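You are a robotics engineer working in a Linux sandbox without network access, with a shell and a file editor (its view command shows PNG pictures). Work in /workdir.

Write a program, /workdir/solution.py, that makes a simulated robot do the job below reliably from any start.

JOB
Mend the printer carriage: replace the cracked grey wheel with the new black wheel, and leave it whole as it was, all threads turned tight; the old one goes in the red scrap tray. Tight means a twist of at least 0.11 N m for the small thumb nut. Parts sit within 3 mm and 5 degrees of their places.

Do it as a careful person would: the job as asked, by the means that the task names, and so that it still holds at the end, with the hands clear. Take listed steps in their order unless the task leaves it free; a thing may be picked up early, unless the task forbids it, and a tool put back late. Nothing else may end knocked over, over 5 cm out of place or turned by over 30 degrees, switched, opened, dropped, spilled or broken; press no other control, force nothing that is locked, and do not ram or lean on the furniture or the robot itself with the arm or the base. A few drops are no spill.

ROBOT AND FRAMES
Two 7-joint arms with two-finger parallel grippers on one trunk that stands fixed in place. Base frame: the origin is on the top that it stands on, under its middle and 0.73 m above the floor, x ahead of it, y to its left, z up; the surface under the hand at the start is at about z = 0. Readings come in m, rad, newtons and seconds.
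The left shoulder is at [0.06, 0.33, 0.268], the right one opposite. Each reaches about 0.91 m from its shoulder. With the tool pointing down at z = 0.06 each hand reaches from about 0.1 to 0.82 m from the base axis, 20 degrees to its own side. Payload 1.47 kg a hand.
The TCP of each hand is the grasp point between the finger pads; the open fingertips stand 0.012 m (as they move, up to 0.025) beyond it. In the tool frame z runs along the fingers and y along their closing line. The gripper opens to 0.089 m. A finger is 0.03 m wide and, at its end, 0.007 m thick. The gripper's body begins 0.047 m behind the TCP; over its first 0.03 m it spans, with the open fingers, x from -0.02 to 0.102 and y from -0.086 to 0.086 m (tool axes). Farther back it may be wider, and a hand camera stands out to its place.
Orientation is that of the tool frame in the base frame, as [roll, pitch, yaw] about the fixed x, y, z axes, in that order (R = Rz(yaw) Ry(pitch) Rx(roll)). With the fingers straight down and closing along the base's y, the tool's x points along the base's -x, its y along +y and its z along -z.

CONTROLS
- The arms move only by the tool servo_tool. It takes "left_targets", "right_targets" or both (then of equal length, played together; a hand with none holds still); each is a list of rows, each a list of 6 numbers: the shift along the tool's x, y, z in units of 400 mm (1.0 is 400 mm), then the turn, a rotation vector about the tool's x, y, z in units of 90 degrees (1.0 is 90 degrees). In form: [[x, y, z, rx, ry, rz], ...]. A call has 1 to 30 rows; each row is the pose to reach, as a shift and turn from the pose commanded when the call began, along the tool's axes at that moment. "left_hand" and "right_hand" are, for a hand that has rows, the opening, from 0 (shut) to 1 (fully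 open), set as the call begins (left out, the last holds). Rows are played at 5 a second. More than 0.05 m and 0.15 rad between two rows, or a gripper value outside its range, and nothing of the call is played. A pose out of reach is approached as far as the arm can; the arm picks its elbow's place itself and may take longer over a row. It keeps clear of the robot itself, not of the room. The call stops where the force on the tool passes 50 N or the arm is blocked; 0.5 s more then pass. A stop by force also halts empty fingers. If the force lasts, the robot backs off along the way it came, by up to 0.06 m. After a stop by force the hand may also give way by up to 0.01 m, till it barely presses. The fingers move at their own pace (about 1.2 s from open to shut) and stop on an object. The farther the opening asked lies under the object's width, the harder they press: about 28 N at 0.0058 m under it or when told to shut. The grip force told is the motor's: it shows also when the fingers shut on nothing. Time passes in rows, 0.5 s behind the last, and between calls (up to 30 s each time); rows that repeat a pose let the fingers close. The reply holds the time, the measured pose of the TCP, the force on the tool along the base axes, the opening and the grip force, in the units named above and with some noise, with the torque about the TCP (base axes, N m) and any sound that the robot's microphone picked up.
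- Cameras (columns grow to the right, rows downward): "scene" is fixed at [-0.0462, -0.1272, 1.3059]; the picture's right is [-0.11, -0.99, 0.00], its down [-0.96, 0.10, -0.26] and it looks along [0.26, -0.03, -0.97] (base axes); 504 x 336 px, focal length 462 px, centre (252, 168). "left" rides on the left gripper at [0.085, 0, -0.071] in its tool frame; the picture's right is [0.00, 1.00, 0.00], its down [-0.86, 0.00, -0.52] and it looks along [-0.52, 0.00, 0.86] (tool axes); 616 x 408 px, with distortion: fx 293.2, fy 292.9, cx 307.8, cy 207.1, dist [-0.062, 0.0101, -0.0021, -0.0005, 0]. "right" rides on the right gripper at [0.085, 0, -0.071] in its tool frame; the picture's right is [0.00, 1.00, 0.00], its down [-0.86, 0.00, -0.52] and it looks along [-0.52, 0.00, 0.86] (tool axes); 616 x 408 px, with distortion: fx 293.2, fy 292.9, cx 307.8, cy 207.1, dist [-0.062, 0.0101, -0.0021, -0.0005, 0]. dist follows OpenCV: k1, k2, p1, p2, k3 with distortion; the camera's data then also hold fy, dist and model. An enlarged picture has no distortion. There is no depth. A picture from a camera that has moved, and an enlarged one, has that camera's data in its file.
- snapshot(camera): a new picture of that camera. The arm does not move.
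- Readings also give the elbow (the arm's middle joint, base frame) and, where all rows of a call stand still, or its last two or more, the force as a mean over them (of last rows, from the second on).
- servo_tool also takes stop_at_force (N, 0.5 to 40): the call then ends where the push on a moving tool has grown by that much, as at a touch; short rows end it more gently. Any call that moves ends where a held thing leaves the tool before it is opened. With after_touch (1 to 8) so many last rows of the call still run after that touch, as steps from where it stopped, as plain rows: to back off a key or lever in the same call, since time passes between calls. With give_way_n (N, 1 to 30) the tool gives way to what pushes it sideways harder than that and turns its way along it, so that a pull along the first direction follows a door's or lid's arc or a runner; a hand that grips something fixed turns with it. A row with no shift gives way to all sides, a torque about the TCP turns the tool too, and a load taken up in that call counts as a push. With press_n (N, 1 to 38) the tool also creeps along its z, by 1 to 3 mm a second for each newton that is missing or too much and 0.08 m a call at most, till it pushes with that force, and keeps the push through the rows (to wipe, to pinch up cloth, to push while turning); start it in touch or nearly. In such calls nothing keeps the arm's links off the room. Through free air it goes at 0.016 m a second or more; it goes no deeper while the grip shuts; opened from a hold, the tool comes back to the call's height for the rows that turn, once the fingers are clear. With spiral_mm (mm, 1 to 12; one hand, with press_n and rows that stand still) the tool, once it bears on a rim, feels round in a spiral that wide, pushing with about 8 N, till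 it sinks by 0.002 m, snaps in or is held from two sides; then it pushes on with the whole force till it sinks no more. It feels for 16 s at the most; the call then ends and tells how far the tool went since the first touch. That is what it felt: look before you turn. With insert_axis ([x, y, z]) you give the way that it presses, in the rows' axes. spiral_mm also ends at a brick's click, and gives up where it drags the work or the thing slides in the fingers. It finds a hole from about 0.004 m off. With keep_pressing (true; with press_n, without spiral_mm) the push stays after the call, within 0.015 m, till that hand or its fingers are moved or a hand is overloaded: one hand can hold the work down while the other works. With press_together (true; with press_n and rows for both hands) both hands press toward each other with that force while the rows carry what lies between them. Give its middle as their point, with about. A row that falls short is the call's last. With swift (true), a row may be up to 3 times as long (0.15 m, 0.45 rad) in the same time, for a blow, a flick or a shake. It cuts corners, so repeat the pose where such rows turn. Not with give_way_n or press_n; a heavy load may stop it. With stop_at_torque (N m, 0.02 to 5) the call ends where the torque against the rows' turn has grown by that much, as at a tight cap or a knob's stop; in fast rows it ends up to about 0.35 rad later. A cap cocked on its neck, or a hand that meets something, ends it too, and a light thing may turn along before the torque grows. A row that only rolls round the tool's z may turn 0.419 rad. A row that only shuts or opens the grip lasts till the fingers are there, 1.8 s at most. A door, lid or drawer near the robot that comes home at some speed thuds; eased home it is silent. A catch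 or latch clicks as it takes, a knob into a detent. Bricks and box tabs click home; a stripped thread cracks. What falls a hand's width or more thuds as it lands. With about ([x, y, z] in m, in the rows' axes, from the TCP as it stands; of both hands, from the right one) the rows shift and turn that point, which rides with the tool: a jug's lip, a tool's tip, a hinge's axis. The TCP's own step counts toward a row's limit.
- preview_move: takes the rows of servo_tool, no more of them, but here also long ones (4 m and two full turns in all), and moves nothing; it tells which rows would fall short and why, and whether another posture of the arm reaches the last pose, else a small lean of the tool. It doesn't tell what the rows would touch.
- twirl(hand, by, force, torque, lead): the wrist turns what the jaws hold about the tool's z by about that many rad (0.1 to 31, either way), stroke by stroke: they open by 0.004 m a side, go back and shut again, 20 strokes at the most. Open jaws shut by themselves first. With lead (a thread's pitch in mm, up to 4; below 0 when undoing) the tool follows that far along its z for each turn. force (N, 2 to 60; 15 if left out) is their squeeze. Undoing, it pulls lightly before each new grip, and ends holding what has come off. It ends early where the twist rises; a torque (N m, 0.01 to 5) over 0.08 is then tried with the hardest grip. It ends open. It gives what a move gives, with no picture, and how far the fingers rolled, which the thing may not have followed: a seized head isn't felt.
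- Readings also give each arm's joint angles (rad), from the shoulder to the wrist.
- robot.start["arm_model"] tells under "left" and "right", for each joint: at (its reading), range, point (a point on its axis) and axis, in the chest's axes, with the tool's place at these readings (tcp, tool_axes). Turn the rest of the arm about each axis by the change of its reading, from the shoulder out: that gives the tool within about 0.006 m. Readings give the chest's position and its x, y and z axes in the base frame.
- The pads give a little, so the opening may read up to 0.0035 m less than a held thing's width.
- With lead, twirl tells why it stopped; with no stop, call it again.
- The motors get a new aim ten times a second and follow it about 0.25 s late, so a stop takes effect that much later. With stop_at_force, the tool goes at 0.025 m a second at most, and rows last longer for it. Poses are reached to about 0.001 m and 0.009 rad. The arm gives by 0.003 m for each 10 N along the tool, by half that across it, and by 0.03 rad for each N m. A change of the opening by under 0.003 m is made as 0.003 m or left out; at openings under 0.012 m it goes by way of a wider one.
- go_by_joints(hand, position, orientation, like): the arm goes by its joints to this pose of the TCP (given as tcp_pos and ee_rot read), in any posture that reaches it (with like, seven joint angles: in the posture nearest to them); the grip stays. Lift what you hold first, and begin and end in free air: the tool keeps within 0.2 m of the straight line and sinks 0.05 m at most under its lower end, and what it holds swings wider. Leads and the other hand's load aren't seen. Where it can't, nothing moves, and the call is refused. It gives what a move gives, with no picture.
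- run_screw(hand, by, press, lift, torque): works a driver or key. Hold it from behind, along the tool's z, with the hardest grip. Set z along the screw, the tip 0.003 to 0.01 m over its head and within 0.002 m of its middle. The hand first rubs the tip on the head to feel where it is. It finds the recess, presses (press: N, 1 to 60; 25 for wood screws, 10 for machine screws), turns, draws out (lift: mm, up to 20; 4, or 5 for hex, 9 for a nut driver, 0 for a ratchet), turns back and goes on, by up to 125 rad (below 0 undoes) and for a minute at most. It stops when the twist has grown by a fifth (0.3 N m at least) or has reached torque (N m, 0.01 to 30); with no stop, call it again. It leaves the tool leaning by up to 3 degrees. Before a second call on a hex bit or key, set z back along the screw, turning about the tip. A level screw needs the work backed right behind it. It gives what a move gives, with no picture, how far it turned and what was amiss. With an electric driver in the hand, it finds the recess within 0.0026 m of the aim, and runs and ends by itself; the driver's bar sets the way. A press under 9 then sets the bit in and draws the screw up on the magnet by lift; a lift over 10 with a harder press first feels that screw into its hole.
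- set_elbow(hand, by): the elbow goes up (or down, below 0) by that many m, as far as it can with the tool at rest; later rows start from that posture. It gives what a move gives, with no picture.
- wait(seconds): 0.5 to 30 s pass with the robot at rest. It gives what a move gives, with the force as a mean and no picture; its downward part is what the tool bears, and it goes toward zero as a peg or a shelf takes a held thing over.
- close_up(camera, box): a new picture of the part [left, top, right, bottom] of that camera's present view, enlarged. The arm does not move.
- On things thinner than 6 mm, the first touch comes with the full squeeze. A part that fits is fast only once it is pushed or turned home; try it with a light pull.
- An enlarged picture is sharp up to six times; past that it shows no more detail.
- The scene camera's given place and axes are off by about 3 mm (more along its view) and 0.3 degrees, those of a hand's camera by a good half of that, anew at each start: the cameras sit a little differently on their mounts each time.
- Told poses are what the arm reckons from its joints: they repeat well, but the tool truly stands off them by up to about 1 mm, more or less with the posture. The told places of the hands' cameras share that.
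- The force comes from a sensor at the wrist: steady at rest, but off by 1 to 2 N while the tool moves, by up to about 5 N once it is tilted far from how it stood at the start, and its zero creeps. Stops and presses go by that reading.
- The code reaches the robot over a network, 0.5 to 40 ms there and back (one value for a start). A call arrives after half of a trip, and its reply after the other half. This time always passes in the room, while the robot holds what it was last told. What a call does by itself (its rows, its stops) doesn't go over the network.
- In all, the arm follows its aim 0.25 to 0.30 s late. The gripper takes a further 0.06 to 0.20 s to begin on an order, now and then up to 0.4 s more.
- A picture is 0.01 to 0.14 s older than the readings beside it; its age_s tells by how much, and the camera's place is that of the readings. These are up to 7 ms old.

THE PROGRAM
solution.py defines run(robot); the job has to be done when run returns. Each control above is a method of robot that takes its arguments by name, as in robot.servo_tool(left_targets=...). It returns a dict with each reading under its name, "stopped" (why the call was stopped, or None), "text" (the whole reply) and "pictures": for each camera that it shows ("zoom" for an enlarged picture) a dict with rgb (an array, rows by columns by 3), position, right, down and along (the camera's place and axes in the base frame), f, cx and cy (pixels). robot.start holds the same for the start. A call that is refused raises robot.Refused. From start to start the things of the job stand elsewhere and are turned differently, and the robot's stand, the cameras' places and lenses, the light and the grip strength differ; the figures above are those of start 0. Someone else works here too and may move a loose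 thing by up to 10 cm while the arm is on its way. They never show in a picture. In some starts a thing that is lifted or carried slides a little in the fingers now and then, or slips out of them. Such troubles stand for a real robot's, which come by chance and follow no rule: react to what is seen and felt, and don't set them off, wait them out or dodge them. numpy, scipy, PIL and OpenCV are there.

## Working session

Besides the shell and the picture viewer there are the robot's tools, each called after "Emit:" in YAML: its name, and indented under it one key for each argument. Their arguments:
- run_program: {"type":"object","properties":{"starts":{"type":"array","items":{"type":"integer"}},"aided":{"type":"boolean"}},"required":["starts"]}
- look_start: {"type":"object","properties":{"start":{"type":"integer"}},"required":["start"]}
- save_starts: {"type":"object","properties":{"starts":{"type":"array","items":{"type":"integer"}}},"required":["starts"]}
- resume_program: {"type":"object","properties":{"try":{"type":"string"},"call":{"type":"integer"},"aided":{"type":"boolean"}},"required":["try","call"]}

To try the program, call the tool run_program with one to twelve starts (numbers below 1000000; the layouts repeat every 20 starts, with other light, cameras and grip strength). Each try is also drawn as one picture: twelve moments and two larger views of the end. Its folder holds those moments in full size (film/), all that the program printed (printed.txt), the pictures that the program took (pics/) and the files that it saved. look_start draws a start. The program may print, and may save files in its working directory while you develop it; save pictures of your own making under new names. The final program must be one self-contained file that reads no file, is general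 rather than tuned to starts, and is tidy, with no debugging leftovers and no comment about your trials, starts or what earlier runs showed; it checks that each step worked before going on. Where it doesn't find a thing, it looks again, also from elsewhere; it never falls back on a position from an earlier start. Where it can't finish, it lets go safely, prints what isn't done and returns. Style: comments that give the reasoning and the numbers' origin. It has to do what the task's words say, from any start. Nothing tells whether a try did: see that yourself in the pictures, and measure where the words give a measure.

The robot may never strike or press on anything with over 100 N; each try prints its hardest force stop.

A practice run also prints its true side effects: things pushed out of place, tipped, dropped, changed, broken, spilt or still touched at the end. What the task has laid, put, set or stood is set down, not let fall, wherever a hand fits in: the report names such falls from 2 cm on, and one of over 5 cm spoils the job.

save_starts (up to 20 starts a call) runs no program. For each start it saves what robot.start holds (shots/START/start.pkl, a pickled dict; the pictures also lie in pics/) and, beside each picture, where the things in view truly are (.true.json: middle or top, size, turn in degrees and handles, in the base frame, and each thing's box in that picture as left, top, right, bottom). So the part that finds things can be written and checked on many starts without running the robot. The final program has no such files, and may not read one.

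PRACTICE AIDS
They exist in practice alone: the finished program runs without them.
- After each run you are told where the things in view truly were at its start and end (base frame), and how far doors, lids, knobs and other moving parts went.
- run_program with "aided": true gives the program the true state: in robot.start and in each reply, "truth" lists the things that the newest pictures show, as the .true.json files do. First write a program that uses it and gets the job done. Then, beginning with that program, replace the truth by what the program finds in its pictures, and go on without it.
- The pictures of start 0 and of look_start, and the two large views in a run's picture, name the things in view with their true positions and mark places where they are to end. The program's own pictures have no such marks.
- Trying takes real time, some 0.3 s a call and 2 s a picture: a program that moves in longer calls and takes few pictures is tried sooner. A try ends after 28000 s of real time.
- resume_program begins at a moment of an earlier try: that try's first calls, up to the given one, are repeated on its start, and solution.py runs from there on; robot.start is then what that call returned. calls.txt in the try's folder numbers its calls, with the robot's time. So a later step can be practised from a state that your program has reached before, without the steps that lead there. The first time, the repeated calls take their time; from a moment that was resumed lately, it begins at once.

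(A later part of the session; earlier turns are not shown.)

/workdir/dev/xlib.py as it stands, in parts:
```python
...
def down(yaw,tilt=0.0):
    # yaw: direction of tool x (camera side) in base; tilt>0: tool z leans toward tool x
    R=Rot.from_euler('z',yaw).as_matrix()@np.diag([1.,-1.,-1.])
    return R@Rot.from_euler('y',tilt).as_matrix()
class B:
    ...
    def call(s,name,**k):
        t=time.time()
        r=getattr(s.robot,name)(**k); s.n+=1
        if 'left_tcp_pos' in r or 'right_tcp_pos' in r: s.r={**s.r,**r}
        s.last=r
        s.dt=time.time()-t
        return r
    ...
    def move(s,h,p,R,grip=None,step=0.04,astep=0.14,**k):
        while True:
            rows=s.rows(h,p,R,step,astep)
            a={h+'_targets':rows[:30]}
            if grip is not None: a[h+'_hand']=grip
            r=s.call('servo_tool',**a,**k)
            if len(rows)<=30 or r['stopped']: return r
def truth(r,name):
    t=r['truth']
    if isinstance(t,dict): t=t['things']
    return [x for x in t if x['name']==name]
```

```bash
cd /workdir; ls runs runs/002_start0 runs/002_start0/pics; cut -c1-400 runs/002_start0/printed.txt | head -70; cat runs/002_start0/calls.txt | cut -c1-200
```

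```text
runs:
002_start0

runs/002_start0:
calls.txt
film
film.png
pics
printed.txt
solution.py

runs/002_start0/pics:
000_left.json
000_left.png
000_right.json
000_right.png
000_scene.json
000_scene.png
003_left.json
003_left.png
004_zoom.json
004_zoom.png
006_left.json
006_left.png
010_left.json
010_left.png
015_left.json
015_left.png
019_scene.json
019_scene.png
['stopped', 'text', 'clock', 'left_tcp_pos', 'left_ee_rot', 'left_wrist_force', 'left_torque', 'left_width', 'left_grasp_force', 'left_joint angles', 'left_elbow', 'right_tcp_pos', 'right_ee_rot', 'right_wrist_force', 'right_torque', 'right_width', 'right_grasp_force', 'right_joint angles', 'right_elbow', 'chest position', 'chest axes', 'truth', 'pictures', 'arm_model']
0.7525873184204102 clock: 1.2
left_tcp_pos: [0.2991, 0.0497, 0.3001]
left_ee_rot: [-3.14, 0.003, 3.141]
left_wrist_force: [-0.3, 0.3, 0.1]
left_torque: [-0.05, -0.04, 0.0]
left_width: 0.0889
left_grasp_force: 0.0
left_joint angles: [0.6, -0.389, 0.222, 2.208, 0.084, 1.311, -2.358]
left_elbow: [0.001, 0.3569, 0.5589]
right_tcp_pos: [0.4948, -0.4353, 0.3152]
right_ee_rot: [-3.141, 0.0, -3.141]
right_wrist_force: [0.0, 0.3, 0.1]
right_torque: [-0.05, 0.0, 0.0]
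right_width: 0.0889
right_grasp_force: 0.0
right_joint angles: [-1.0, -0.147, 0.709, 1.909, 0.098, 1.344, 2.824]
right_elbow: [0.087, -0.3089, 0.5639]
left joints allow a turn about the tool's z of: [0.698, -6.109]
chest position: [0.0001, -0.0, 0.2678]
chest axes: [[1.0, 0.0, 0.0], [0.0, 1.0, 0.0], [0.0, 0.0, 1.0]] ['stopped', 'text', 'clock', 'left_tcp_pos', 'left_ee_rot', 'left_wrist_force', 'left_torque', 'left_width', 'left_grasp_force', 'left_joint angles', 'left_elbow', 'right_tcp_pos', 'right_ee_rot', 'right_wrist_force', 'right_torque', 'right_width', 'right_grasp_force', 'right_joint angles', 'right_elbow', "left joints allow a turn abo
0.8274474143981934 clock: 2.7
left_tcp_pos: [0.3064, -0.0857, 0.1603]
left_ee_rot: [3.14, 0.0, 3.14]
left_wrist_force: [0.1, 0.0, 0.3]
left_torque: [-0.02, 0.02, 0.0]
left_width: 0.0889
left_grasp_force: 0.1
left_joint angles: [0.67, 0.131, 0.377, 2.098, -0.061, 0.925, -2.061]
left_elbow: [0.1161, 0.2609, 0.5519]
right_tcp_pos: [0.4947, -0.4355, 0.3153]
right_ee_rot: [-3.141, 0.0, -3.141]
right_wrist_force: [0.2, 0.0, 0.1]
right_torque: [0.0, 0.04, 0.0]
right_width: 0.0889
right_grasp_force: 0.1
right_joint angles: [-1.0, -0.148, 0.707, 1.911, 0.098, 1.344, 2.822]
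right_elbow: [0.0871, -0.3081, 0.564]
left joints allow a turn about the tool's z of: [1.047, -5.061]
chest position: [0.0001, -0.0, 0.2678]
chest axes: [[1.0, 0.0, 0.0], [0.0, 1.0, 0.0], [0.0, 0.0, 1.0]]
0.9410290718078613 taken ['stopped', 'text', 'taken', 'truth', 'pictures']
0.5741579532623291 2.24 times; it has an f, cx and cy of its own {'position': array([ 0.2212, -0.0848,  0.2319]), 'right': array([0.0015, 1.    , 0.0019]), 'down': array([ 0.8561, -0.0023,  0.517 ]), 'along': array([ 5.170e-01,  8.000e-04, -8.561e-01]), 'f': 657.4, 'cx': 302.6, 'cy': 290.2, 'age_s': 0.033, 'rgb': (411, 616, 3)}
150 0.7112345695495605 clock: 6.1
left_tcp_pos: [0.2328, -0.0446, 0.0405]
left_ee_rot: [3.138, 0.25, 2.621]
left_wrist_force: [-0.5, 0.4, -0.3]
left_torque: [-0.09, -0.07, 0.0]
left_width: 0.0889
left_grasp_force: 0.0
left_joint angles: [0.728, 0.134, 0.384, 2.583, -0.709, 0.293, -1.89]
left_elbow: [0.1118, 0.2572, 0.552]
right_tcp_pos: [0.4947, -0.4352, 0.3153]
right_ee_rot: [-3.141, 0.0, -3.141]
right_wrist_force: [-0.1, 0.1, 0.0]
right_torque: [-0.02, -0.01, 0.0]
right_width: 0.0889
right_grasp_force: 0.0
right_joint angles: [-0.998, -0.148, 0.707, 1.911, 0.098, 1.344, 2.822]
right_elbow: [0.0869, -0.308, 0.5641]
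left joints allow a turn about the tool's z of: [1.222, -5.061]
chest position: [0.0001, -0.0, 0.2678]
chest axes: [[1.0, 0.0, 0.0], [0.0, 1.0, 0.0], [0.0, 0.0, 1.0]]
90 0.7244350910186768 clock: 12.4
left_tcp_pos: [0.3061, -0.0011, 0.0406]
left_ee_rot: [3.14, 0.248, 1.572]
left_wrist_force: [-0.7, -0.1, -0.1]
left_torque: [0.01, -0.1, 0.02]
left_width: 0.0889
left_grasp_force: 0.0
1 1.2 s servo_tool
2 2.7 s servo_tool
3 2.7 s snapshot
4 2.7 s close_up
5 3.7 s servo_tool
6 3.7 s snapshot
7 5.0 s servo_tool
8 6.1 s servo_tool
9 6.1 s snapshot
10 7.3 s servo_tool
11 11.2 s servo_tool
12 12.4 s servo_tool
13 12.4 s snapshot
14 13.7 s servo_tool
15 13.7 s preview_move
16 14.7 s wait
17 14.7 s snapshot
```

View /workdir/runs/002_start0/pics/004_zoom.png

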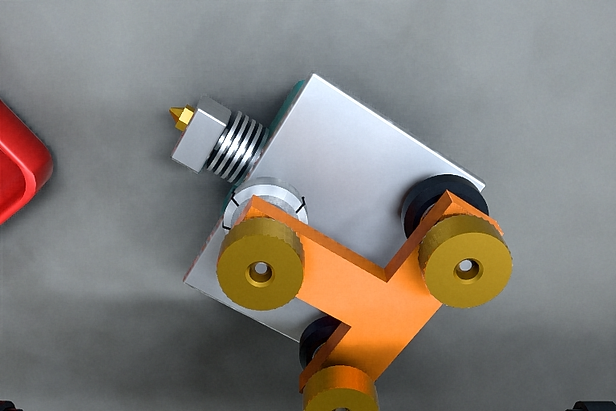

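```bash
cd /workdir; cat > dev/mont.py <<'EOF'
import sys
from PIL import Image, ImageDraw
out=sys.argv[1]; cols=int(sys.argv[2]); sc=float(sys.argv[3]); fs=sys.argv[4:]
ims=[Image.open(f).convert('RGB') for f in fs]
w=int(max(i.width for i in ims)*sc); h=int(max(i.height for i in ims)*sc)
M=Image.new('RGB',(w*cols,h*((len(ims)+cols-1)//cols)))
for k,(i,f) in enumerate(zip(ims,fs)):
    i=i.resize((int(i.width*sc),int(i.height*sc)),Image.LANCZOS)
    ImageDraw.Draw(i).text((3,3),'/'.join(f.split('/')[-3:]),fill=(255,255,0))
    M.paste(i,((k%cols)*w,(k//cols)*h))
M.save(out)
EOF
p=runs/002_start0/pics; python3 dev/mont.py pics/m.png 2 1.5 $p/003_left.png $p/006_left.png $p/010_left.png $p/015_left.png; grep -n "^[0-9.]* {" runs/002_start0/printed.txt | cut -c1-900
```

```text
84:0.20589900016784668 {'stopped': None, 'text': 'left hand would fall short: row 1, 2, 3 (row 1: joint 7 at its end (1 is at the shoulder); short by 0.0 m and 1.309 rad; another posture of the arm reaches the last pose)', 'left hand would fall short': 'row 1, 2, 3 (row 1: joint 7 at its end (1 is at the shoulder); short by 0.0 m and 1.309 rad; another posture of the arm reaches the last pose)', 'truth': [{'name': 'print head', 'centre': [0.306, -0.086, 0.044], 'size': [0.08, 0.085, 0.088], 'yaw': -32.0, 'tilt': 0, 'foot_top_z': [0.0, 0.088]}, {'name': 'black wheel', 'centre': [0.097, 0.053, 0.005], 'size': [0.024, 0.024, 0.01], 'yaw': -124.0, 'tilt': 0, 'foot_top_z': [0.0, 0.01]}, {'name': 'spacer', 'centre': [0.3, -0.044, 0.05], 'size': [0.012, 0.012, 0.008], 'yaw': -32.0, 'tilt': 0, 'foot_top_z': [0.046, 0.054]}, {'name': 'black wheel', 'centre': [0.3, -0.044, 0.059], 'size': [0.024, 
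```

View /workdir/pics/m.png

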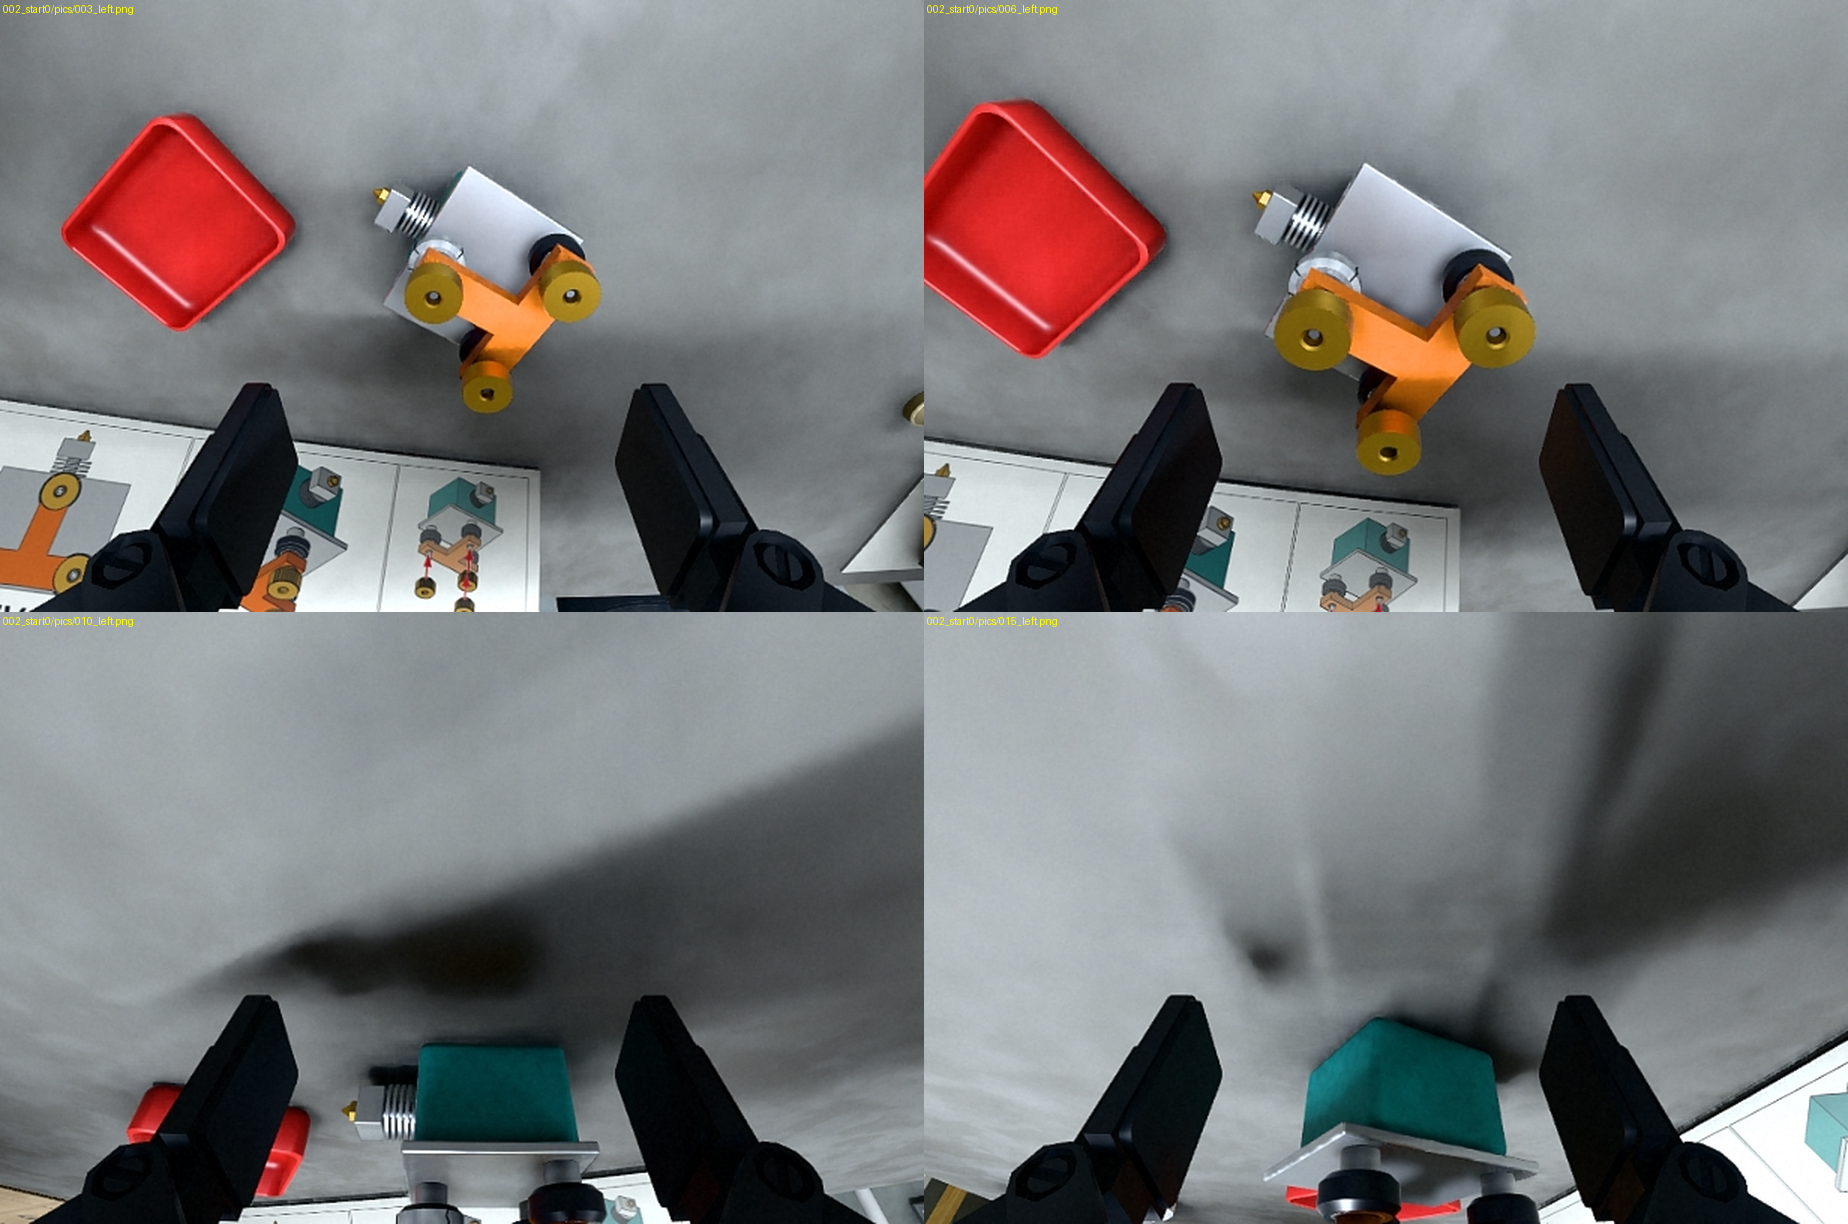

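```bash
cd /workdir; cat >> dev/xlib.py <<'EOF'
def brief(r,h):
    skip=('right' if h=='left' else 'left','chest')
    return ' | '.join(l for l in r['text'].split('\n') if not l.startswith(skip) and 'elbow' not in l)
def show(b,tag,names=('print head','small thumb nut','back plate'),cam='scene'):
    r=b.call('snapshot',camera=cam)
    print(tag,[(t['name'][-5:],t.get('centre'),t.get('yaw'),t.get('tilt')) for t in r['truth'] if t['name'] in names])
    return r
EOF
cat > dev/e2.py <<'EOF'
def run(robot):
    b=B(robot); h='left'
    nuts=[np.array(t['centre']) for t in truth(robot.start,'small thumb nut')]
    r=b.move(h,[0.22,0.02,0.25],down(np.radians(120)))
    r=b.move(h,[0.22,0.02,0.04],down(np.radians(120)),grip=0.25)
    r=b.move(h,[0.22,0.02,0.01],down(np.radians(120)),stop_at_force=3,step=0.002); print(brief(r,h))
    r=b.move(h,[0.22,0.02,0.15],down(np.radians(120)),grip=0.45)
    n=nuts[0]
    r=b.move(h,[n[0],n[1],0.15],down(np.radians(90)))
    r=b.move(h,[n[0],n[1],0.104],down(np.radians(90)));print(brief(r,h))
    show(b,'before',cam='left')
    for i in range(4):
        r=b.call('twirl',hand=h,by=-6.28,lead=-1.0,force=20,torque=0.5); print(b.dt,brief(r,h))
        show(b,'tw',cam='left')
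EOF
cat dev/xlib.py dev/e2.py > solution.py
```

```text
(no output)
```

Emit:
run_program:
  starts: [0]
  aided: true

```text
start 0: the program ran to its end; ended at 148 s after 15 calls; force stops 0; side effects: none; picture: runs/003_start0/film.png
truly, at the start (base frame, m): print head middle [0.306, -0.086, 0.044], turned -32.0 degrees; black wheel middle [0.097, 0.053, 0.005], turned -124.0 degrees; black wheel middle [0.3, -0.044, 0.059], turned -32.0 degrees; black wheel middle [0.347, -0.073, 0.059], turned -32.0 degrees; back plate middle [0.312, -0.077, 0.07], turned -32.0 degrees; small thumb nut middle [0.3, -0.095, 0.084], turned -32.0 degrees; small thumb nut middle [0.3, -0.044, 0.084], turned -32.0 degrees; small thumb nut middle [0.347, -0.073, 0.084], turned -32.0 degrees; cracked grey wheel middle [0.3, -0.095, 0.059], turned -32.0 degrees; red scrap tray top [0.302, -0.234, 0.004], turned 37.0 degrees; leaflet middle [0.562, -0.246, 0.133], turned -100.0 degrees; brown flat box left lid wing middle [0.506, -0.598, 0.002], turned to 0.0 degrees (shut 90.0, open 0.0); brown flat box left back ear middle [0.395, -0.588, 0.002], turned to 0.0 degrees (shut 90.0, open 0.0); resin pawn middle [0.37, 0.27, 0.022], turned 180.0 degrees; resin bishop middle [0.445, 0.27, 0.028], turned 180.0 degrees; corner post middle [0.305, 0.295, 0.035], turned -90.0 degrees
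truly, at the end (base frame, m): print head middle [0.305, -0.087, 0.044], turned -35.0 degrees; black wheel middle [0.097, 0.053, 0.005], turned -124.0 degrees; black wheel middle [0.3, -0.045, 0.059], turned -35.0 degrees; spacer middle [0.346, -0.077, 0.05], turned -35.0 degrees; black wheel middle [0.346, -0.077, 0.059], turned -35.0 degrees; back plate middle [0.311, -0.079, 0.07], turned -36.0 degrees; small thumb nut middle [0.298, -0.096, 0.084], turned -35.0 degrees; small thumb nut middle [0.3, -0.045, 0.084], turned -35.0 degrees; small thumb nut middle [0.346, -0.077, 0.084], turned -35.0 degrees; cracked grey wheel middle [0.298, -0.096, 0.059], turned -35.0 degrees; red scrap tray top [0.302, -0.234, 0.004], turned 37.0 degrees; red scrap tray middle [0.302, -0.234, 0.012], turned 37.0 degrees; leaflet middle [0.562, -0.246, 0.133], turned -100.0 degrees; brown flat box left lid wing middle [0.506, -0.598, 0.002], turned to 0.0 degrees (shut 90.0, open 0.0); brown flat box left back ear middle [0.395, -0.588, 0.002], turned to 0.0 degrees (shut 90.0, open 0.0); resin pawn middle [0.37, 0.27, 0.022], turned 180.0 degrees
truly, parts that move: brown flat box left lid wing turns from 90 (shut) to 0 (open) degrees: 0 at the start, 0 to 0 on the way, 0 at the end; brown flat box left back ear turns from 90 (shut) to 0 (open) degrees: 0 at the start, 0 to 0 on the way, 0 at the end
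.084], -32.0, 0), ('b nut', [0.347, -0.073, 0.084], -32.0, 0)]
130.27117276191711 clock: 37.2 | left_tcp_pos: [0.2985, -0.0957, 0.1056] | left_ee_rot: [-3.14, -0.003, -1.575] | left_wrist_force: [0.0, 0.3, -0.6] | left_mean force: [-0.13, 0.29, -0.49] | left_torque: [-0.05, 0.0, -0.01] | left_width: 0.0327 | left_grasp_force: 0.1 | left_joint angles: [2.965, -0.925, -1.684, 2.065, -1.025, 1.194, 0.169] | fingers rolled: -6.283 | strokes: 3
tw [(' head', [0.304, -0.086, 0.044], -34.0, 0), ('plate', [0.31, -0.077, 0.07], -34.0, 0), ('b nut', [0.298, -0.095, 0.084], -34.0, 0), ('b nut', [0.298, -0.044, 0.084], -34.0, 0), ('b nut', [0.345, -0.075, 0.084], -34.0, 0)]
152.376042842865 clock: 74.8 | left_tcp_pos: [0.2979, -0.0952, 0.1066] | left_ee_rot: [-3.138, -0.012, -1.585] | left_wrist_force: [-0.5, 0.1, -0.3] | left_mean force: [-0.46, 0.16, -0.31] | left_torque: [-0.01, -0.05, -0.01] | left_width: 0.0327 | left_grasp_force: 0.0 | left_joint angles: [2.951, -0.976, -1.653, 2.068, -1.068, 1.227, 0.183] | fingers rolled: -6.283 | strokes: 4
tw [(' head', [0.304, -0.086, 0.044], -34.0, 0), ('plate', [0.31, -0.078, 0.07], -35.0, 0), ('b nut', [0.297, -0.095, 0.084], -34.0, 0), ('b nut', [0.298, -0.044, 0.084], -34.0, 0), ('b nut', [0.345, -0.076, 0.084], -34.0, 0)]
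154.427485704422 clock: 112.3 | left_tcp_pos: [0.2984, -0.0945, 0.1075] | left_ee_rot: [-3.136, -0.019, -1.585] | left_wrist_force: [-0.4, 0.0, 0.1] | left_mean force: [-0.47, 0.01, -0.05] | left_torque: [0.01, -0.04, -0.02] | left_width: 0.0327 | left_grasp_force: 0.1 | left_joint angles: [2.943, -0.953, -1.658, 2.077, -1.052, 1.203, 0.175] | fingers rolled: -6.283 | strokes: 4
tw [(' head', [0.304, -0.087, 0.044], -35.0, 0), ('plate', [0.31, -0.079, 0.07], -36.0, 0), ('b nut', [0.298, -0.096, 0.084], -35.0, 0), ('b nut', [0.3, -0.045, 0.084], -35.0, 0), ('b nut', [0.345, -0.077, 0.084], -35.0, 0)]
157.27198028564453 clock: 148.3 | left_tcp_pos: [0.2987, -0.0928, 0.1078] | left_ee_rot: [-3.133, -0.016, -1.587] | left_wrist_force: [-0.3, 0.1, -0.2] | left_mean force: [-0.34, 0.09, -0.44] | left_torque: [-0.01, -0.05, -0.01] | left_width: 0.0327 | left_grasp_force: 0.1 | left_joint angles: [2.941, -0.927, -1.667, 2.084, -1.037, 1.187, 0.164] | fingers rolled: -6.283 | strokes: 4
tw [(' head', [0.305, -0.087, 0.044], -35.0, 0), ('plate', [0.311, -0.079, 0.07], -36.0, 0), ('b nut', [0.298, -0.096, 0.084], -35.0, 0), ('b nut', [0.3, -0.045, 0.084], -35.0, 0), ('b nut', [0.346, -0.077, 0.084], -35.0, 0)]
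```

```bash
cd /workdir; cut -c1-600 runs/003_start0/printed.txt | head -4; ls runs/003_start0/pics; cat runs/003_start0/calls.txt
```

```text
clock: 7.7 | left_tcp_pos: [0.22, 0.0193, 0.0253] | left_ee_rot: [-3.141, -0.002, 2.094] | left_wrist_force: [-0.1, 0.5, 0.3] | left_torque: [-0.01, 0.01, 0.0] | left_width: 0.0224 | left_grasp_force: 0.1 | left_joint angles: [2.686, -0.707, -1.714, 2.59, -1.11, 0.801, -2.309] | left joints allow a turn about the tool's z of: [0.873, -5.934] | stopped in row 10 (left hand): the force on the tool changed by as much as was asked; the commanded pose now lies on the row's line, as far along as the tool got
clock: 11.5 | left_tcp_pos: [0.2994, -0.0958, 0.1048] | left_ee_rot: [-3.14, 0.0, 1.569] | left_wrist_force: [-0.1, -0.3, -0.2] | left_torque: [0.03, -0.01, 0.0] | left_width: 0.0403 | left_grasp_force: 0.1 | left_joint angles: [2.972, -0.923, -1.693, 2.058, -1.018, 1.196, -2.976] | left joints allow a turn about the tool's z of: [0.175, -6.109]
before [(' head', [0.306, -0.086, 0.044], -32.0, 0), ('plate', [0.312, -0.077, 0.07], -32.0, 0), ('b nut', [0.3, -0.095, 0.084], -32.0, 0), ('b nut', [0.3, -0.044, 0.084], -32.0, 0), ('b nut', [0.347, -0.073, 0.084], -32.0, 0)]
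130.27117276191711 clock: 37.2 | left_tcp_pos: [0.2985, -0.0957, 0.1056] | left_ee_rot: [-3.14, -0.003, -1.575] | left_wrist_force: [0.0, 0.3, -0.6] | left_mean force: [-0.13, 0.29, -0.49] | left_torque: [-0.05, 0.0, -0.01] | left_width: 0.0327 | left_grasp_force: 0.1 | left_joint angles: [2.965, -0.925, -1.684, 2.065, -1.025, 1.194, 0.169] | fingers rolled: -6.283 | strokes: 3
000_left.json
000_left.png
000_right.json
000_right.png
000_scene.json
000_scene.png
009_left.json
009_left.png
012_left.json
012_left.png
015_left.json
015_left.png
018_left.json
018_left.png
021_left.json
021_left.png
1 2.2 s servo_tool
2 5.2 s servo_tool
3 7.7 s servo_tool
4 9.1 s servo_tool
5 10.6 s servo_tool
6 11.5 s servo_tool
7 11.5 s snapshot
8 37.2 s twirl
9 37.2 s snapshot
10 74.8 s twirl
11 74.8 s snapshot
12 112.3 s twirl
13 112.3 s snapshot
14 148.3 s twirl
15 148.3 s snapshot
```

View /workdir/runs/003_start0/film.png

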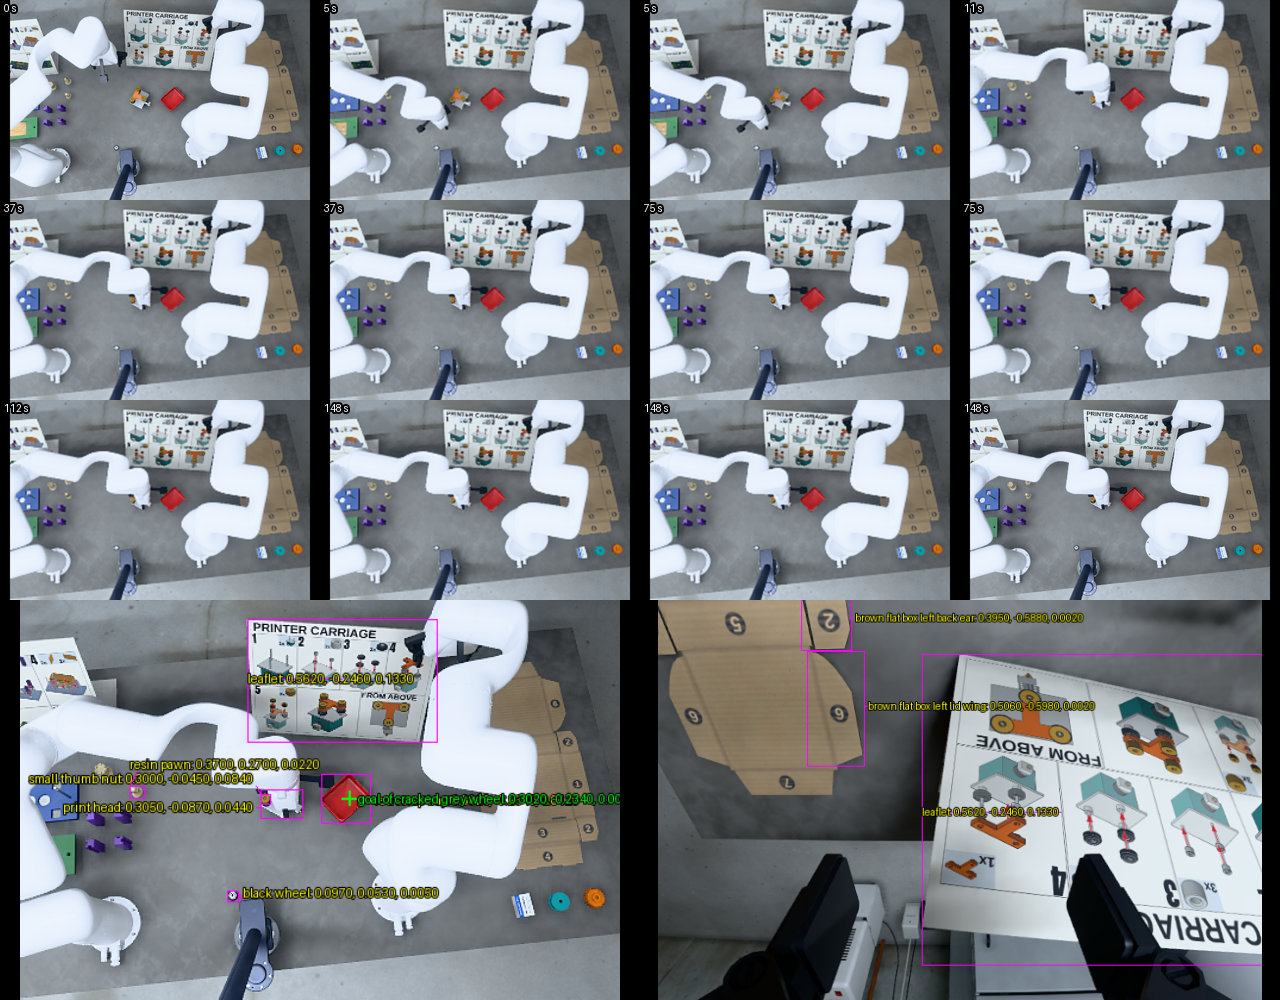

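```bash
cd /workdir; cat > dev/cam.py <<'EOF'
import json, numpy as np, cv2
from PIL import Image
def load(path):
    d=json.load(open(path[:-4]+'.json'))
    for k in ('position','right','down','along','dist'):
        if k in d: d[k]=np.array(d[k],float)
    d['rgb']=np.array(Image.open(path).convert('RGB'))
    return d
def KD(p):
    return np.array([[p['f'],0,p['cx']],[0,p.get('fy',p['f']),p['cy']],[0,0,1.]]), np.array(p.get('dist',np.zeros(5)),float)
def proj(p,X):
    X=np.atleast_2d(X).astype(float); R=np.array([p['right'],p['down'],p['along']])
    K,D=KD(p)
    return cv2.projectPoints((X-p['position'])@R.T,np.zeros(3),np.zeros(3),K,D)[0][:,0]
def ray(p,uv):
    K,D=KD(p); n=cv2.undistortPoints(np.array(uv,float).reshape(-1,1,2),K,D)[:,0]
    return np.c_[n,np.ones(len(n))]@np.array([p['right'],p['down'],p['along']])
def hit(p,uv,z):
    d=ray(p,uv); return p['position']+d*((z-p['position'][2])/d[:,2])[:,None]
EOF
python3 - <<'EOF'
import sys; sys.path.insert(0,'dev')
from cam import *
np.set_printoptions(precision=4,suppress=True)
a=np.radians(-32); Rc=np.array([[np.cos(a),-np.sin(a),0],[np.sin(a),np.cos(a),0],[0,0,1]])
z=load('runs/002_start0/pics/004_zoom.png')
n=hit(z,[(260.5,272),(467,270)],0.091); print(n, np.linalg.norm(n[0]-n[1]))
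o=np.r_[n[0,:2],0]
loc=lambda X:(X-o)@Rc
print('deck',loc(hit(z,[(313,73),(486,185),(183,283)],0.046)))
print('plate',loc(hit(z,[(251,207),(387,280),(449,203),(350,327),(503,238)],0.076)))
p=load('runs/002_start0/pics/010_left.png')
print('foot',loc(hit(p,[(421/1.5,(1044-612)/1.5),(564/1.5,(1048-612)/1.5)],0.0)))
p=load('runs/002_start0/pics/015_left.png')
print('foot',loc(hit(p,[((1308-924)/1.5,(1072-612)/1.5),((1380-924)/1.5,(1017-612)/1.5),((1492-924)/1.5,(1054-612)/1.5)],0.0)))
import pickle
for i in (0,2,16):
    s=pickle.load(open(f'shots/{i}/start.pkl','rb'))
    for h in ('left','right'): print(i,h,s['arm_model'][h]['point'][0],s['arm_model'][h]['at'])
EOF
```

```text
[[ 0.301  -0.095   0.091 ]
 [ 0.3006 -0.0442  0.091 ]] 0.05079863686340876
deck [[-0.0388 -0.0085  0.046 ]
 [-0.0386  0.0534  0.046 ]
 [ 0.0404 -0.0088  0.046 ]]
plate [[-0.0076 -0.0081  0.076 ]
 [-0.0084  0.0343  0.076 ]
 [-0.0354  0.0345  0.076 ]
 [ 0.0099  0.0344  0.076 ]
 [-0.035   0.0529  0.076 ]]
foot [[-0.0235 -0.0068  0.    ]
 [-0.0219  0.052   0.    ]]
foot [[-0.029  -0.0083  0.    ]
 [-0.0255  0.0476  0.    ]
 [ 0.0298  0.0479  0.    ]]
0 left [0.06, 0.33, 0.0] [0.54751, -0.1117, 0.17942, 1.93086, 0.02025, 1.31964, -2.42077]
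0 right [0.06, -0.33, 0.0] [-0.99955, -0.14731, 0.70791, 1.91044, 0.09809, 1.34408, 2.82272]
2 left [0.06, 0.33, 0.0] [0.93829, -0.29897, -0.26232, 2.00469, -0.07679, 1.42733, -2.44241]
2 right [0.06, -0.33, 0.0] [1.07181, -0.51435, -0.42097, 2.18323, -0.20455, 1.43745, -2.41362]
16 left [0.06, 0.33, 0.0] [-0.49114, -0.30805, 0.17383, 2.1958, 0.05498, 1.25, 2.79776]
16 right [0.06, -0.33, 0.0] [0.54123, 0.31625, 0.19321, 1.52385, -0.06213, 1.30882, -2.40035]
```

```bash
cd /workdir; cat >> dev/xlib.py <<'EOF'
def short(b,h):
    r=b.last
    ex=[l for l in r['text'].split('\n') if not l.startswith(('left_','right_','chest','clock')) and 'joints allow' not in l]
    return f"t={r['clock']} dt={b.dt:.1f} p={r[h+'_tcp_pos']} e={r[h+'_ee_rot']} F={r.get(h+'_mean force',r[h+'_wrist_force'])} T={r[h+'_torque']} w={r[h+'_width']} g={r[h+'_grasp_force']} {ex}"
def tr(b,names=('print head','small thumb nut')):
    return [(t['name'][-4:],t.get('centre'),t.get('yaw'),t.get('tilt')) for t in b.last['truth'] if t['name'] in names]
def roll(b,h,ang,n,dz=0,hold=0,**k):
    rows=[[0,0,dz/0.4*(i+1)/n,0,0,ang/(np.pi/2)*(i+1)/n] for i in range(n)]
    return b.call('servo_tool',**{h+'_targets':rows+[rows[-1]]*hold},**k)
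def grip(b,h,w,n=1):
    return b.call('servo_tool',**{h+'_targets':[[0]*6]*n,h+'_hand':w/0.089})
EOF
cat > dev/e3.py <<'EOF'
def run(robot):
    b=B(robot); h='left'
    grip(b,h,0.016); print(short(b,h),tr(b))
    roll(b,h,-0.3,3); print(short(b,h),tr(b))
    roll(b,h,-0.3,3); print(short(b,h),tr(b))
    b.call('servo_tool',left_targets=[[0]*6]*5,press_n=20); print(short(b,h),tr(b))
    for i in range(4):
        roll(b,h,-0.15,3,press_n=20); print(short(b,h),tr(b))
    show(b,'x',cam='left')
EOF
cat dev/xlib.py dev/e3.py > solution.py
```

```text
(no output)
```

Emit:
resume_program:
  try: "003_start0"
  call: 7
  aided: true

```text
start 0: the program ran to its end; ended at 21 s after 9 calls; force stops 0; side effects: pc cover is still touched; pc nut0 is still touched; picture: runs/004_start0/film.png
truly, at the start (base frame, m): print head middle [0.306, -0.086, 0.044], turned -32.0 degrees; black wheel middle [0.097, 0.053, 0.005], turned -124.0 degrees; black wheel middle [0.3, -0.044, 0.059], turned -32.0 degrees; black wheel middle [0.347, -0.073, 0.059], turned -32.0 degrees; back plate middle [0.312, -0.077, 0.07], turned -32.0 degrees; small thumb nut middle [0.3, -0.095, 0.084], turned -32.0 degrees; small thumb nut middle [0.3, -0.044, 0.084], turned -32.0 degrees; small thumb nut middle [0.347, -0.073, 0.084], turned -32.0 degrees; cracked grey wheel middle [0.3, -0.095, 0.059], turned -32.0 degrees; red scrap tray top [0.302, -0.234, 0.004], turned 37.0 degrees; leaflet middle [0.562, -0.246, 0.133], turned -100.0 degrees; brown flat box left lid wing middle [0.506, -0.598, 0.002], turned to 0.0 degrees (shut 90.0, open 0.0); brown flat box left back ear middle [0.395, -0.588, 0.002], turned to 0.0 degrees (shut 90.0, open 0.0); resin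 pawn middle [0.37, 0.27, 0.022], turned 180.0 degrees; resin bishop middle [0.445, 0.27, 0.028], turned 180.0 degrees; corner post middle [0.305, 0.295, 0.035], turned -90.0 degrees
truly, at the end (base frame, m): print head middle [0.294, -0.089, 0.044], turned 24.0 degrees; black wheel middle [0.097, 0.053, 0.005], turned -124.0 degrees; black wheel middle [0.255, -0.072, 0.059], turned 24.0 degrees; black wheel middle [0.306, -0.049, 0.059], turned 24.0 degrees; back plate middle [0.289, -0.08, 0.07], turned 24.0 degrees; small thumb nut middle [0.299, -0.099, 0.084], turned 27.0 degrees; small thumb nut middle [0.256, -0.072, 0.084], turned 24.0 degrees; small thumb nut middle [0.307, -0.049, 0.084], turned 24.0 degrees; cracked grey wheel middle [0.298, -0.099, 0.059], turned 24.0 degrees; red scrap tray top [0.302, -0.234, 0.004], turned 37.0 degrees; red scrap tray middle [0.302, -0.234, 0.012], turned 37.0 degrees; leaflet middle [0.562, -0.246, 0.133], turned -100.0 degrees; brown flat box left lid wing middle [0.506, -0.598, 0.002], turned to 0.0 degrees (shut 90.0, open 0.0); brown flat box left back ear middle [0.395, -0.588, 0.002], turned to 0.0 degrees (shut 90.0, open 0.0); resin pawn middle [0.37, 0.27, 0.022], turned 180.0 degrees; corner post middle [0.305, 0.295, 0.035], turned -90.0 degrees
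truly, parts that move: brown flat box left lid wing turns from 90 (shut) to 0 (open) degrees: 0 at the start, 0 to 0 on the way, 0 at the end; brown flat box left back ear turns from 90 (shut) to 0 (open) degrees: 0 at the start, 0 to 0 on the way, 0 at the end
2, -0.03] w=0.0217 g=24.2 [] [('head', [0.305, -0.086, 0.044], -33.0, 0), (' nut', [0.299, -0.095, 0.084], -33.0, 0), (' nut', [0.299, -0.044, 0.084], -33.0, 0), (' nut', [0.346, -0.074, 0.084], -33.0, 0)]
t=14.2 dt=8.9 p=[0.3, -0.0957, 0.1044] e=[3.141, 0.0, 1.871] F=[0.2, 0.0, 0.0] T=[-0.01, -0.02, -0.07] w=0.0217 g=23.8 [] [('head', [0.302, -0.084, 0.044], -16.0, 0), (' nut', [0.299, -0.095, 0.084], -16.0, 0), (' nut', [0.284, -0.046, 0.084], -16.0, 0), (' nut', [0.338, -0.061, 0.084], -16.0, 0)]
t=15.3 dt=8.0 p=[0.3, -0.0959, 0.1044] e=[3.141, 0.0, 2.171] F=[0.3, 0.0, 0.5] T=[0.02, -0.03, -0.06] w=0.0217 g=24.0 [] [('head', [0.299, -0.084, 0.044], 1.0, 0), (' nut', [0.299, -0.095, 0.084], 1.0, 0), (' nut', [0.27, -0.053, 0.084], 1.0, 0), (' nut', [0.326, -0.052, 0.084], 1.0, 0)]
t=16.8 dt=6.7 p=[0.3006, -0.098, 0.1015] e=[3.138, 0.005, 2.171] F=[-0.34, 3.13, 14.33] T=[0.09, -0.09, -0.03] w=0.0217 g=23.6 [] [('head', [0.299, -0.085, 0.044], 1.0, 1), (' nut', [0.299, -0.097, 0.084], 1.0, 1), (' nut', [0.27, -0.054, 0.085], 1.0, 1), (' nut', [0.326, -0.053, 0.085], 1.0, 1)]
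t=18.0 dt=6.3 p=[0.3003, -0.0994, 0.1011] e=[3.138, 0.014, 2.313] F=[0.5, -0.7, 18.7] T=[0.32, -0.1, -0.26] w=0.0217 g=23.8 [] [('head', [0.297, -0.087, 0.044], 7.0, 0), (' nut', [0.299, -0.098, 0.084], 7.0, 0), (' nut', [0.266, -0.059, 0.084], 7.0, 0), (' nut', [0.321, -0.052, 0.084], 7.0, 0)]
t=19.1 dt=7.7 p=[0.3012, -0.0997, 0.1009] e=[3.138, 0.009, 2.461] F=[2.1, -0.4, 19.1] T=[0.35, -0.07, -0.32] w=0.0217 g=24.2 [] [('head', [0.296, -0.088, 0.044], 13.0, 0), (' nut', [0.299, -0.099, 0.084], 13.0, 0), (' nut', [0.262, -0.063, 0.084], 13.0, 0), (' nut', [0.316, -0.05, 0.084], 13.0, 0)]
t=20.2 dt=9.3 p=[0.3014, -0.1001, 0.1009] e=[3.138, 0.005, 2.611] F=[0.9, 0.6, 21.4] T=[0.4, -0.06, -0.3] w=0.0217 g=23.5 [] [('head', [0.295, -0.089, 0.044], 22.0, 0), (' nut', [0.299, -0.099, 0.084], 22.0, 0), (' nut', [0.257, -0.07, 0.084], 22.0, 0), (' nut', [0.309, -0.049, 0.084], 22.0, 0)]
t=21.4 dt=8.9 p=[0.3017, -0.1, 0.1009] e=[3.138, 0.009, 2.76] F=[2.2, 0.6, 21.2] T=[0.39, 0.06, -0.32] w=0.022 g=24.4 [] [('head', [0.294, -0.089, 0.044], 24.0, 0), (' nut', [0.299, -0.099, 0.084], 27.0, 0), (' nut', [0.256, -0.072, 0.084], 24.0, 0), (' nut', [0.307, -0.049, 0.084], 24.0, 0)]
x [(' head', [0.294, -0.089, 0.044], 24.0, 0), ('plate', [0.289, -0.08, 0.07], 24.0, 0), ('b nut', [0.299, -0.099, 0.084], 27.0, 0), ('b nut', [0.256, -0.072, 0.084], 24.0, 0), ('b nut', [0.307, -0.049, 0.084], 24.0, 0)]
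```

```bash
cd /workdir; d=$(ls -d runs/* | tail -1); echo $d; cat $d/printed.txt
```

```text
runs/004_start0
t=13.1 dt=4.8 p=[0.2996, -0.0958, 0.1043] e=[-3.141, 0.0, 1.569] F=[0.01, -0.08, -0.02] T=[0.0, -0.02, -0.03] w=0.0217 g=24.2 [] [('head', [0.305, -0.086, 0.044], -33.0, 0), (' nut', [0.299, -0.095, 0.084], -33.0, 0), (' nut', [0.299, -0.044, 0.084], -33.0, 0), (' nut', [0.346, -0.074, 0.084], -33.0, 0)]
t=14.2 dt=8.9 p=[0.3, -0.0957, 0.1044] e=[3.141, 0.0, 1.871] F=[0.2, 0.0, 0.0] T=[-0.01, -0.02, -0.07] w=0.0217 g=23.8 [] [('head', [0.302, -0.084, 0.044], -16.0, 0), (' nut', [0.299, -0.095, 0.084], -16.0, 0), (' nut', [0.284, -0.046, 0.084], -16.0, 0), (' nut', [0.338, -0.061, 0.084], -16.0, 0)]
t=15.3 dt=8.0 p=[0.3, -0.0959, 0.1044] e=[3.141, 0.0, 2.171] F=[0.3, 0.0, 0.5] T=[0.02, -0.03, -0.06] w=0.0217 g=24.0 [] [('head', [0.299, -0.084, 0.044], 1.0, 0), (' nut', [0.299, -0.095, 0.084], 1.0, 0), (' nut', [0.27, -0.053, 0.084], 1.0, 0), (' nut', [0.326, -0.052, 0.084], 1.0, 0)]
t=16.8 dt=6.7 p=[0.3006, -0.098, 0.1015] e=[3.138, 0.005, 2.171] F=[-0.34, 3.13, 14.33] T=[0.09, -0.09, -0.03] w=0.0217 g=23.6 [] [('head', [0.299, -0.085, 0.044], 1.0, 1), (' nut', [0.299, -0.097, 0.084], 1.0, 1), (' nut', [0.27, -0.054, 0.085], 1.0, 1), (' nut', [0.326, -0.053, 0.085], 1.0, 1)]
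t=18.0 dt=6.3 p=[0.3003, -0.0994, 0.1011] e=[3.138, 0.014, 2.313] F=[0.5, -0.7, 18.7] T=[0.32, -0.1, -0.26] w=0.0217 g=23.8 [] [('head', [0.297, -0.087, 0.044], 7.0, 0), (' nut', [0.299, -0.098, 0.084], 7.0, 0), (' nut', [0.266, -0.059, 0.084], 7.0, 0), (' nut', [0.321, -0.052, 0.084], 7.0, 0)]
t=19.1 dt=7.7 p=[0.3012, -0.0997, 0.1009] e=[3.138, 0.009, 2.461] F=[2.1, -0.4, 19.1] T=[0.35, -0.07, -0.32] w=0.0217 g=24.2 [] [('head', [0.296, -0.088, 0.044], 13.0, 0), (' nut', [0.299, -0.099, 0.084], 13.0, 0), (' nut', [0.262, -0.063, 0.084], 13.0, 0), (' nut', [0.316, -0.05, 0.084], 13.0, 0)]
t=20.2 dt=9.3 p=[0.3014, -0.1001, 0.1009] e=[3.138, 0.005, 2.611] F=[0.9, 0.6, 21.4] T=[0.4, -0.06, -0.3] w=0.0217 g=23.5 [] [('head', [0.295, -0.089, 0.044], 22.0, 0), (' nut', [0.299, -0.099, 0.084], 22.0, 0), (' nut', [0.257, -0.07, 0.084], 22.0, 0), (' nut', [0.309, -0.049, 0.084], 22.0, 0)]
t=21.4 dt=8.9 p=[0.3017, -0.1, 0.1009] e=[3.138, 0.009, 2.76] F=[2.2, 0.6, 21.2] T=[0.39, 0.06, -0.32] w=0.022 g=24.4 [] [('head', [0.294, -0.089, 0.044], 24.0, 0), (' nut', [0.299, -0.099, 0.084], 27.0, 0), (' nut', [0.256, -0.072, 0.084], 24.0, 0), (' nut', [0.307, -0.049, 0.084], 24.0, 0)]
x [(' head', [0.294, -0.089, 0.044], 24.0, 0), ('plate', [0.289, -0.08, 0.07], 24.0, 0), ('b nut', [0.299, -0.099, 0.084], 27.0, 0), ('b nut', [0.256, -0.072, 0.084], 24.0, 0), ('b nut', [0.307, -0.049, 0.084], 24.0, 0)]
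```

```bash
cd /workdir; tail -3 runs/004_start0/calls.txt; cat > dev/e4.py <<'EOF'
def run(robot):
    b=B(robot); h='left'
    roll(b,h,-0.5,4,press_n=22); print(short(b,h),tr(b)[:2])
    roll(b,h,0,1,dz=-0.006); print(short(b,h),tr(b)[:2])
    grip(b,h,0.03); print(short(b,h),tr(b)[:2])
    n=np.array(truth(b.last,'small thumb nut')[0]['centre'])
    b.move(h,[n[0],n[1],0.107],down(np.radians(100)),astep=0.14); print(short(b,h),tr(b)[:2])
    for k in range(4):
        grip(b,h,0.019); print(short(b,h),tr(b)[:2])
        for j in range(2):
            roll(b,h,-2.8,7,dz=-0.00045); print(short(b,h),tr(b)[:2])
        if k==3: break
        grip(b,h,0.028); print(short(b,h),tr(b)[:2])
        roll(b,h,5.6,14); print(short(b,h),tr(b)[:2])
    show(b,'x',cam='left')
EOF
cat dev/xlib.py dev/e4.py > solution.py
```

```text
14 20.2 s servo_tool
15 21.4 s servo_tool
16 21.4 s snapshot
```

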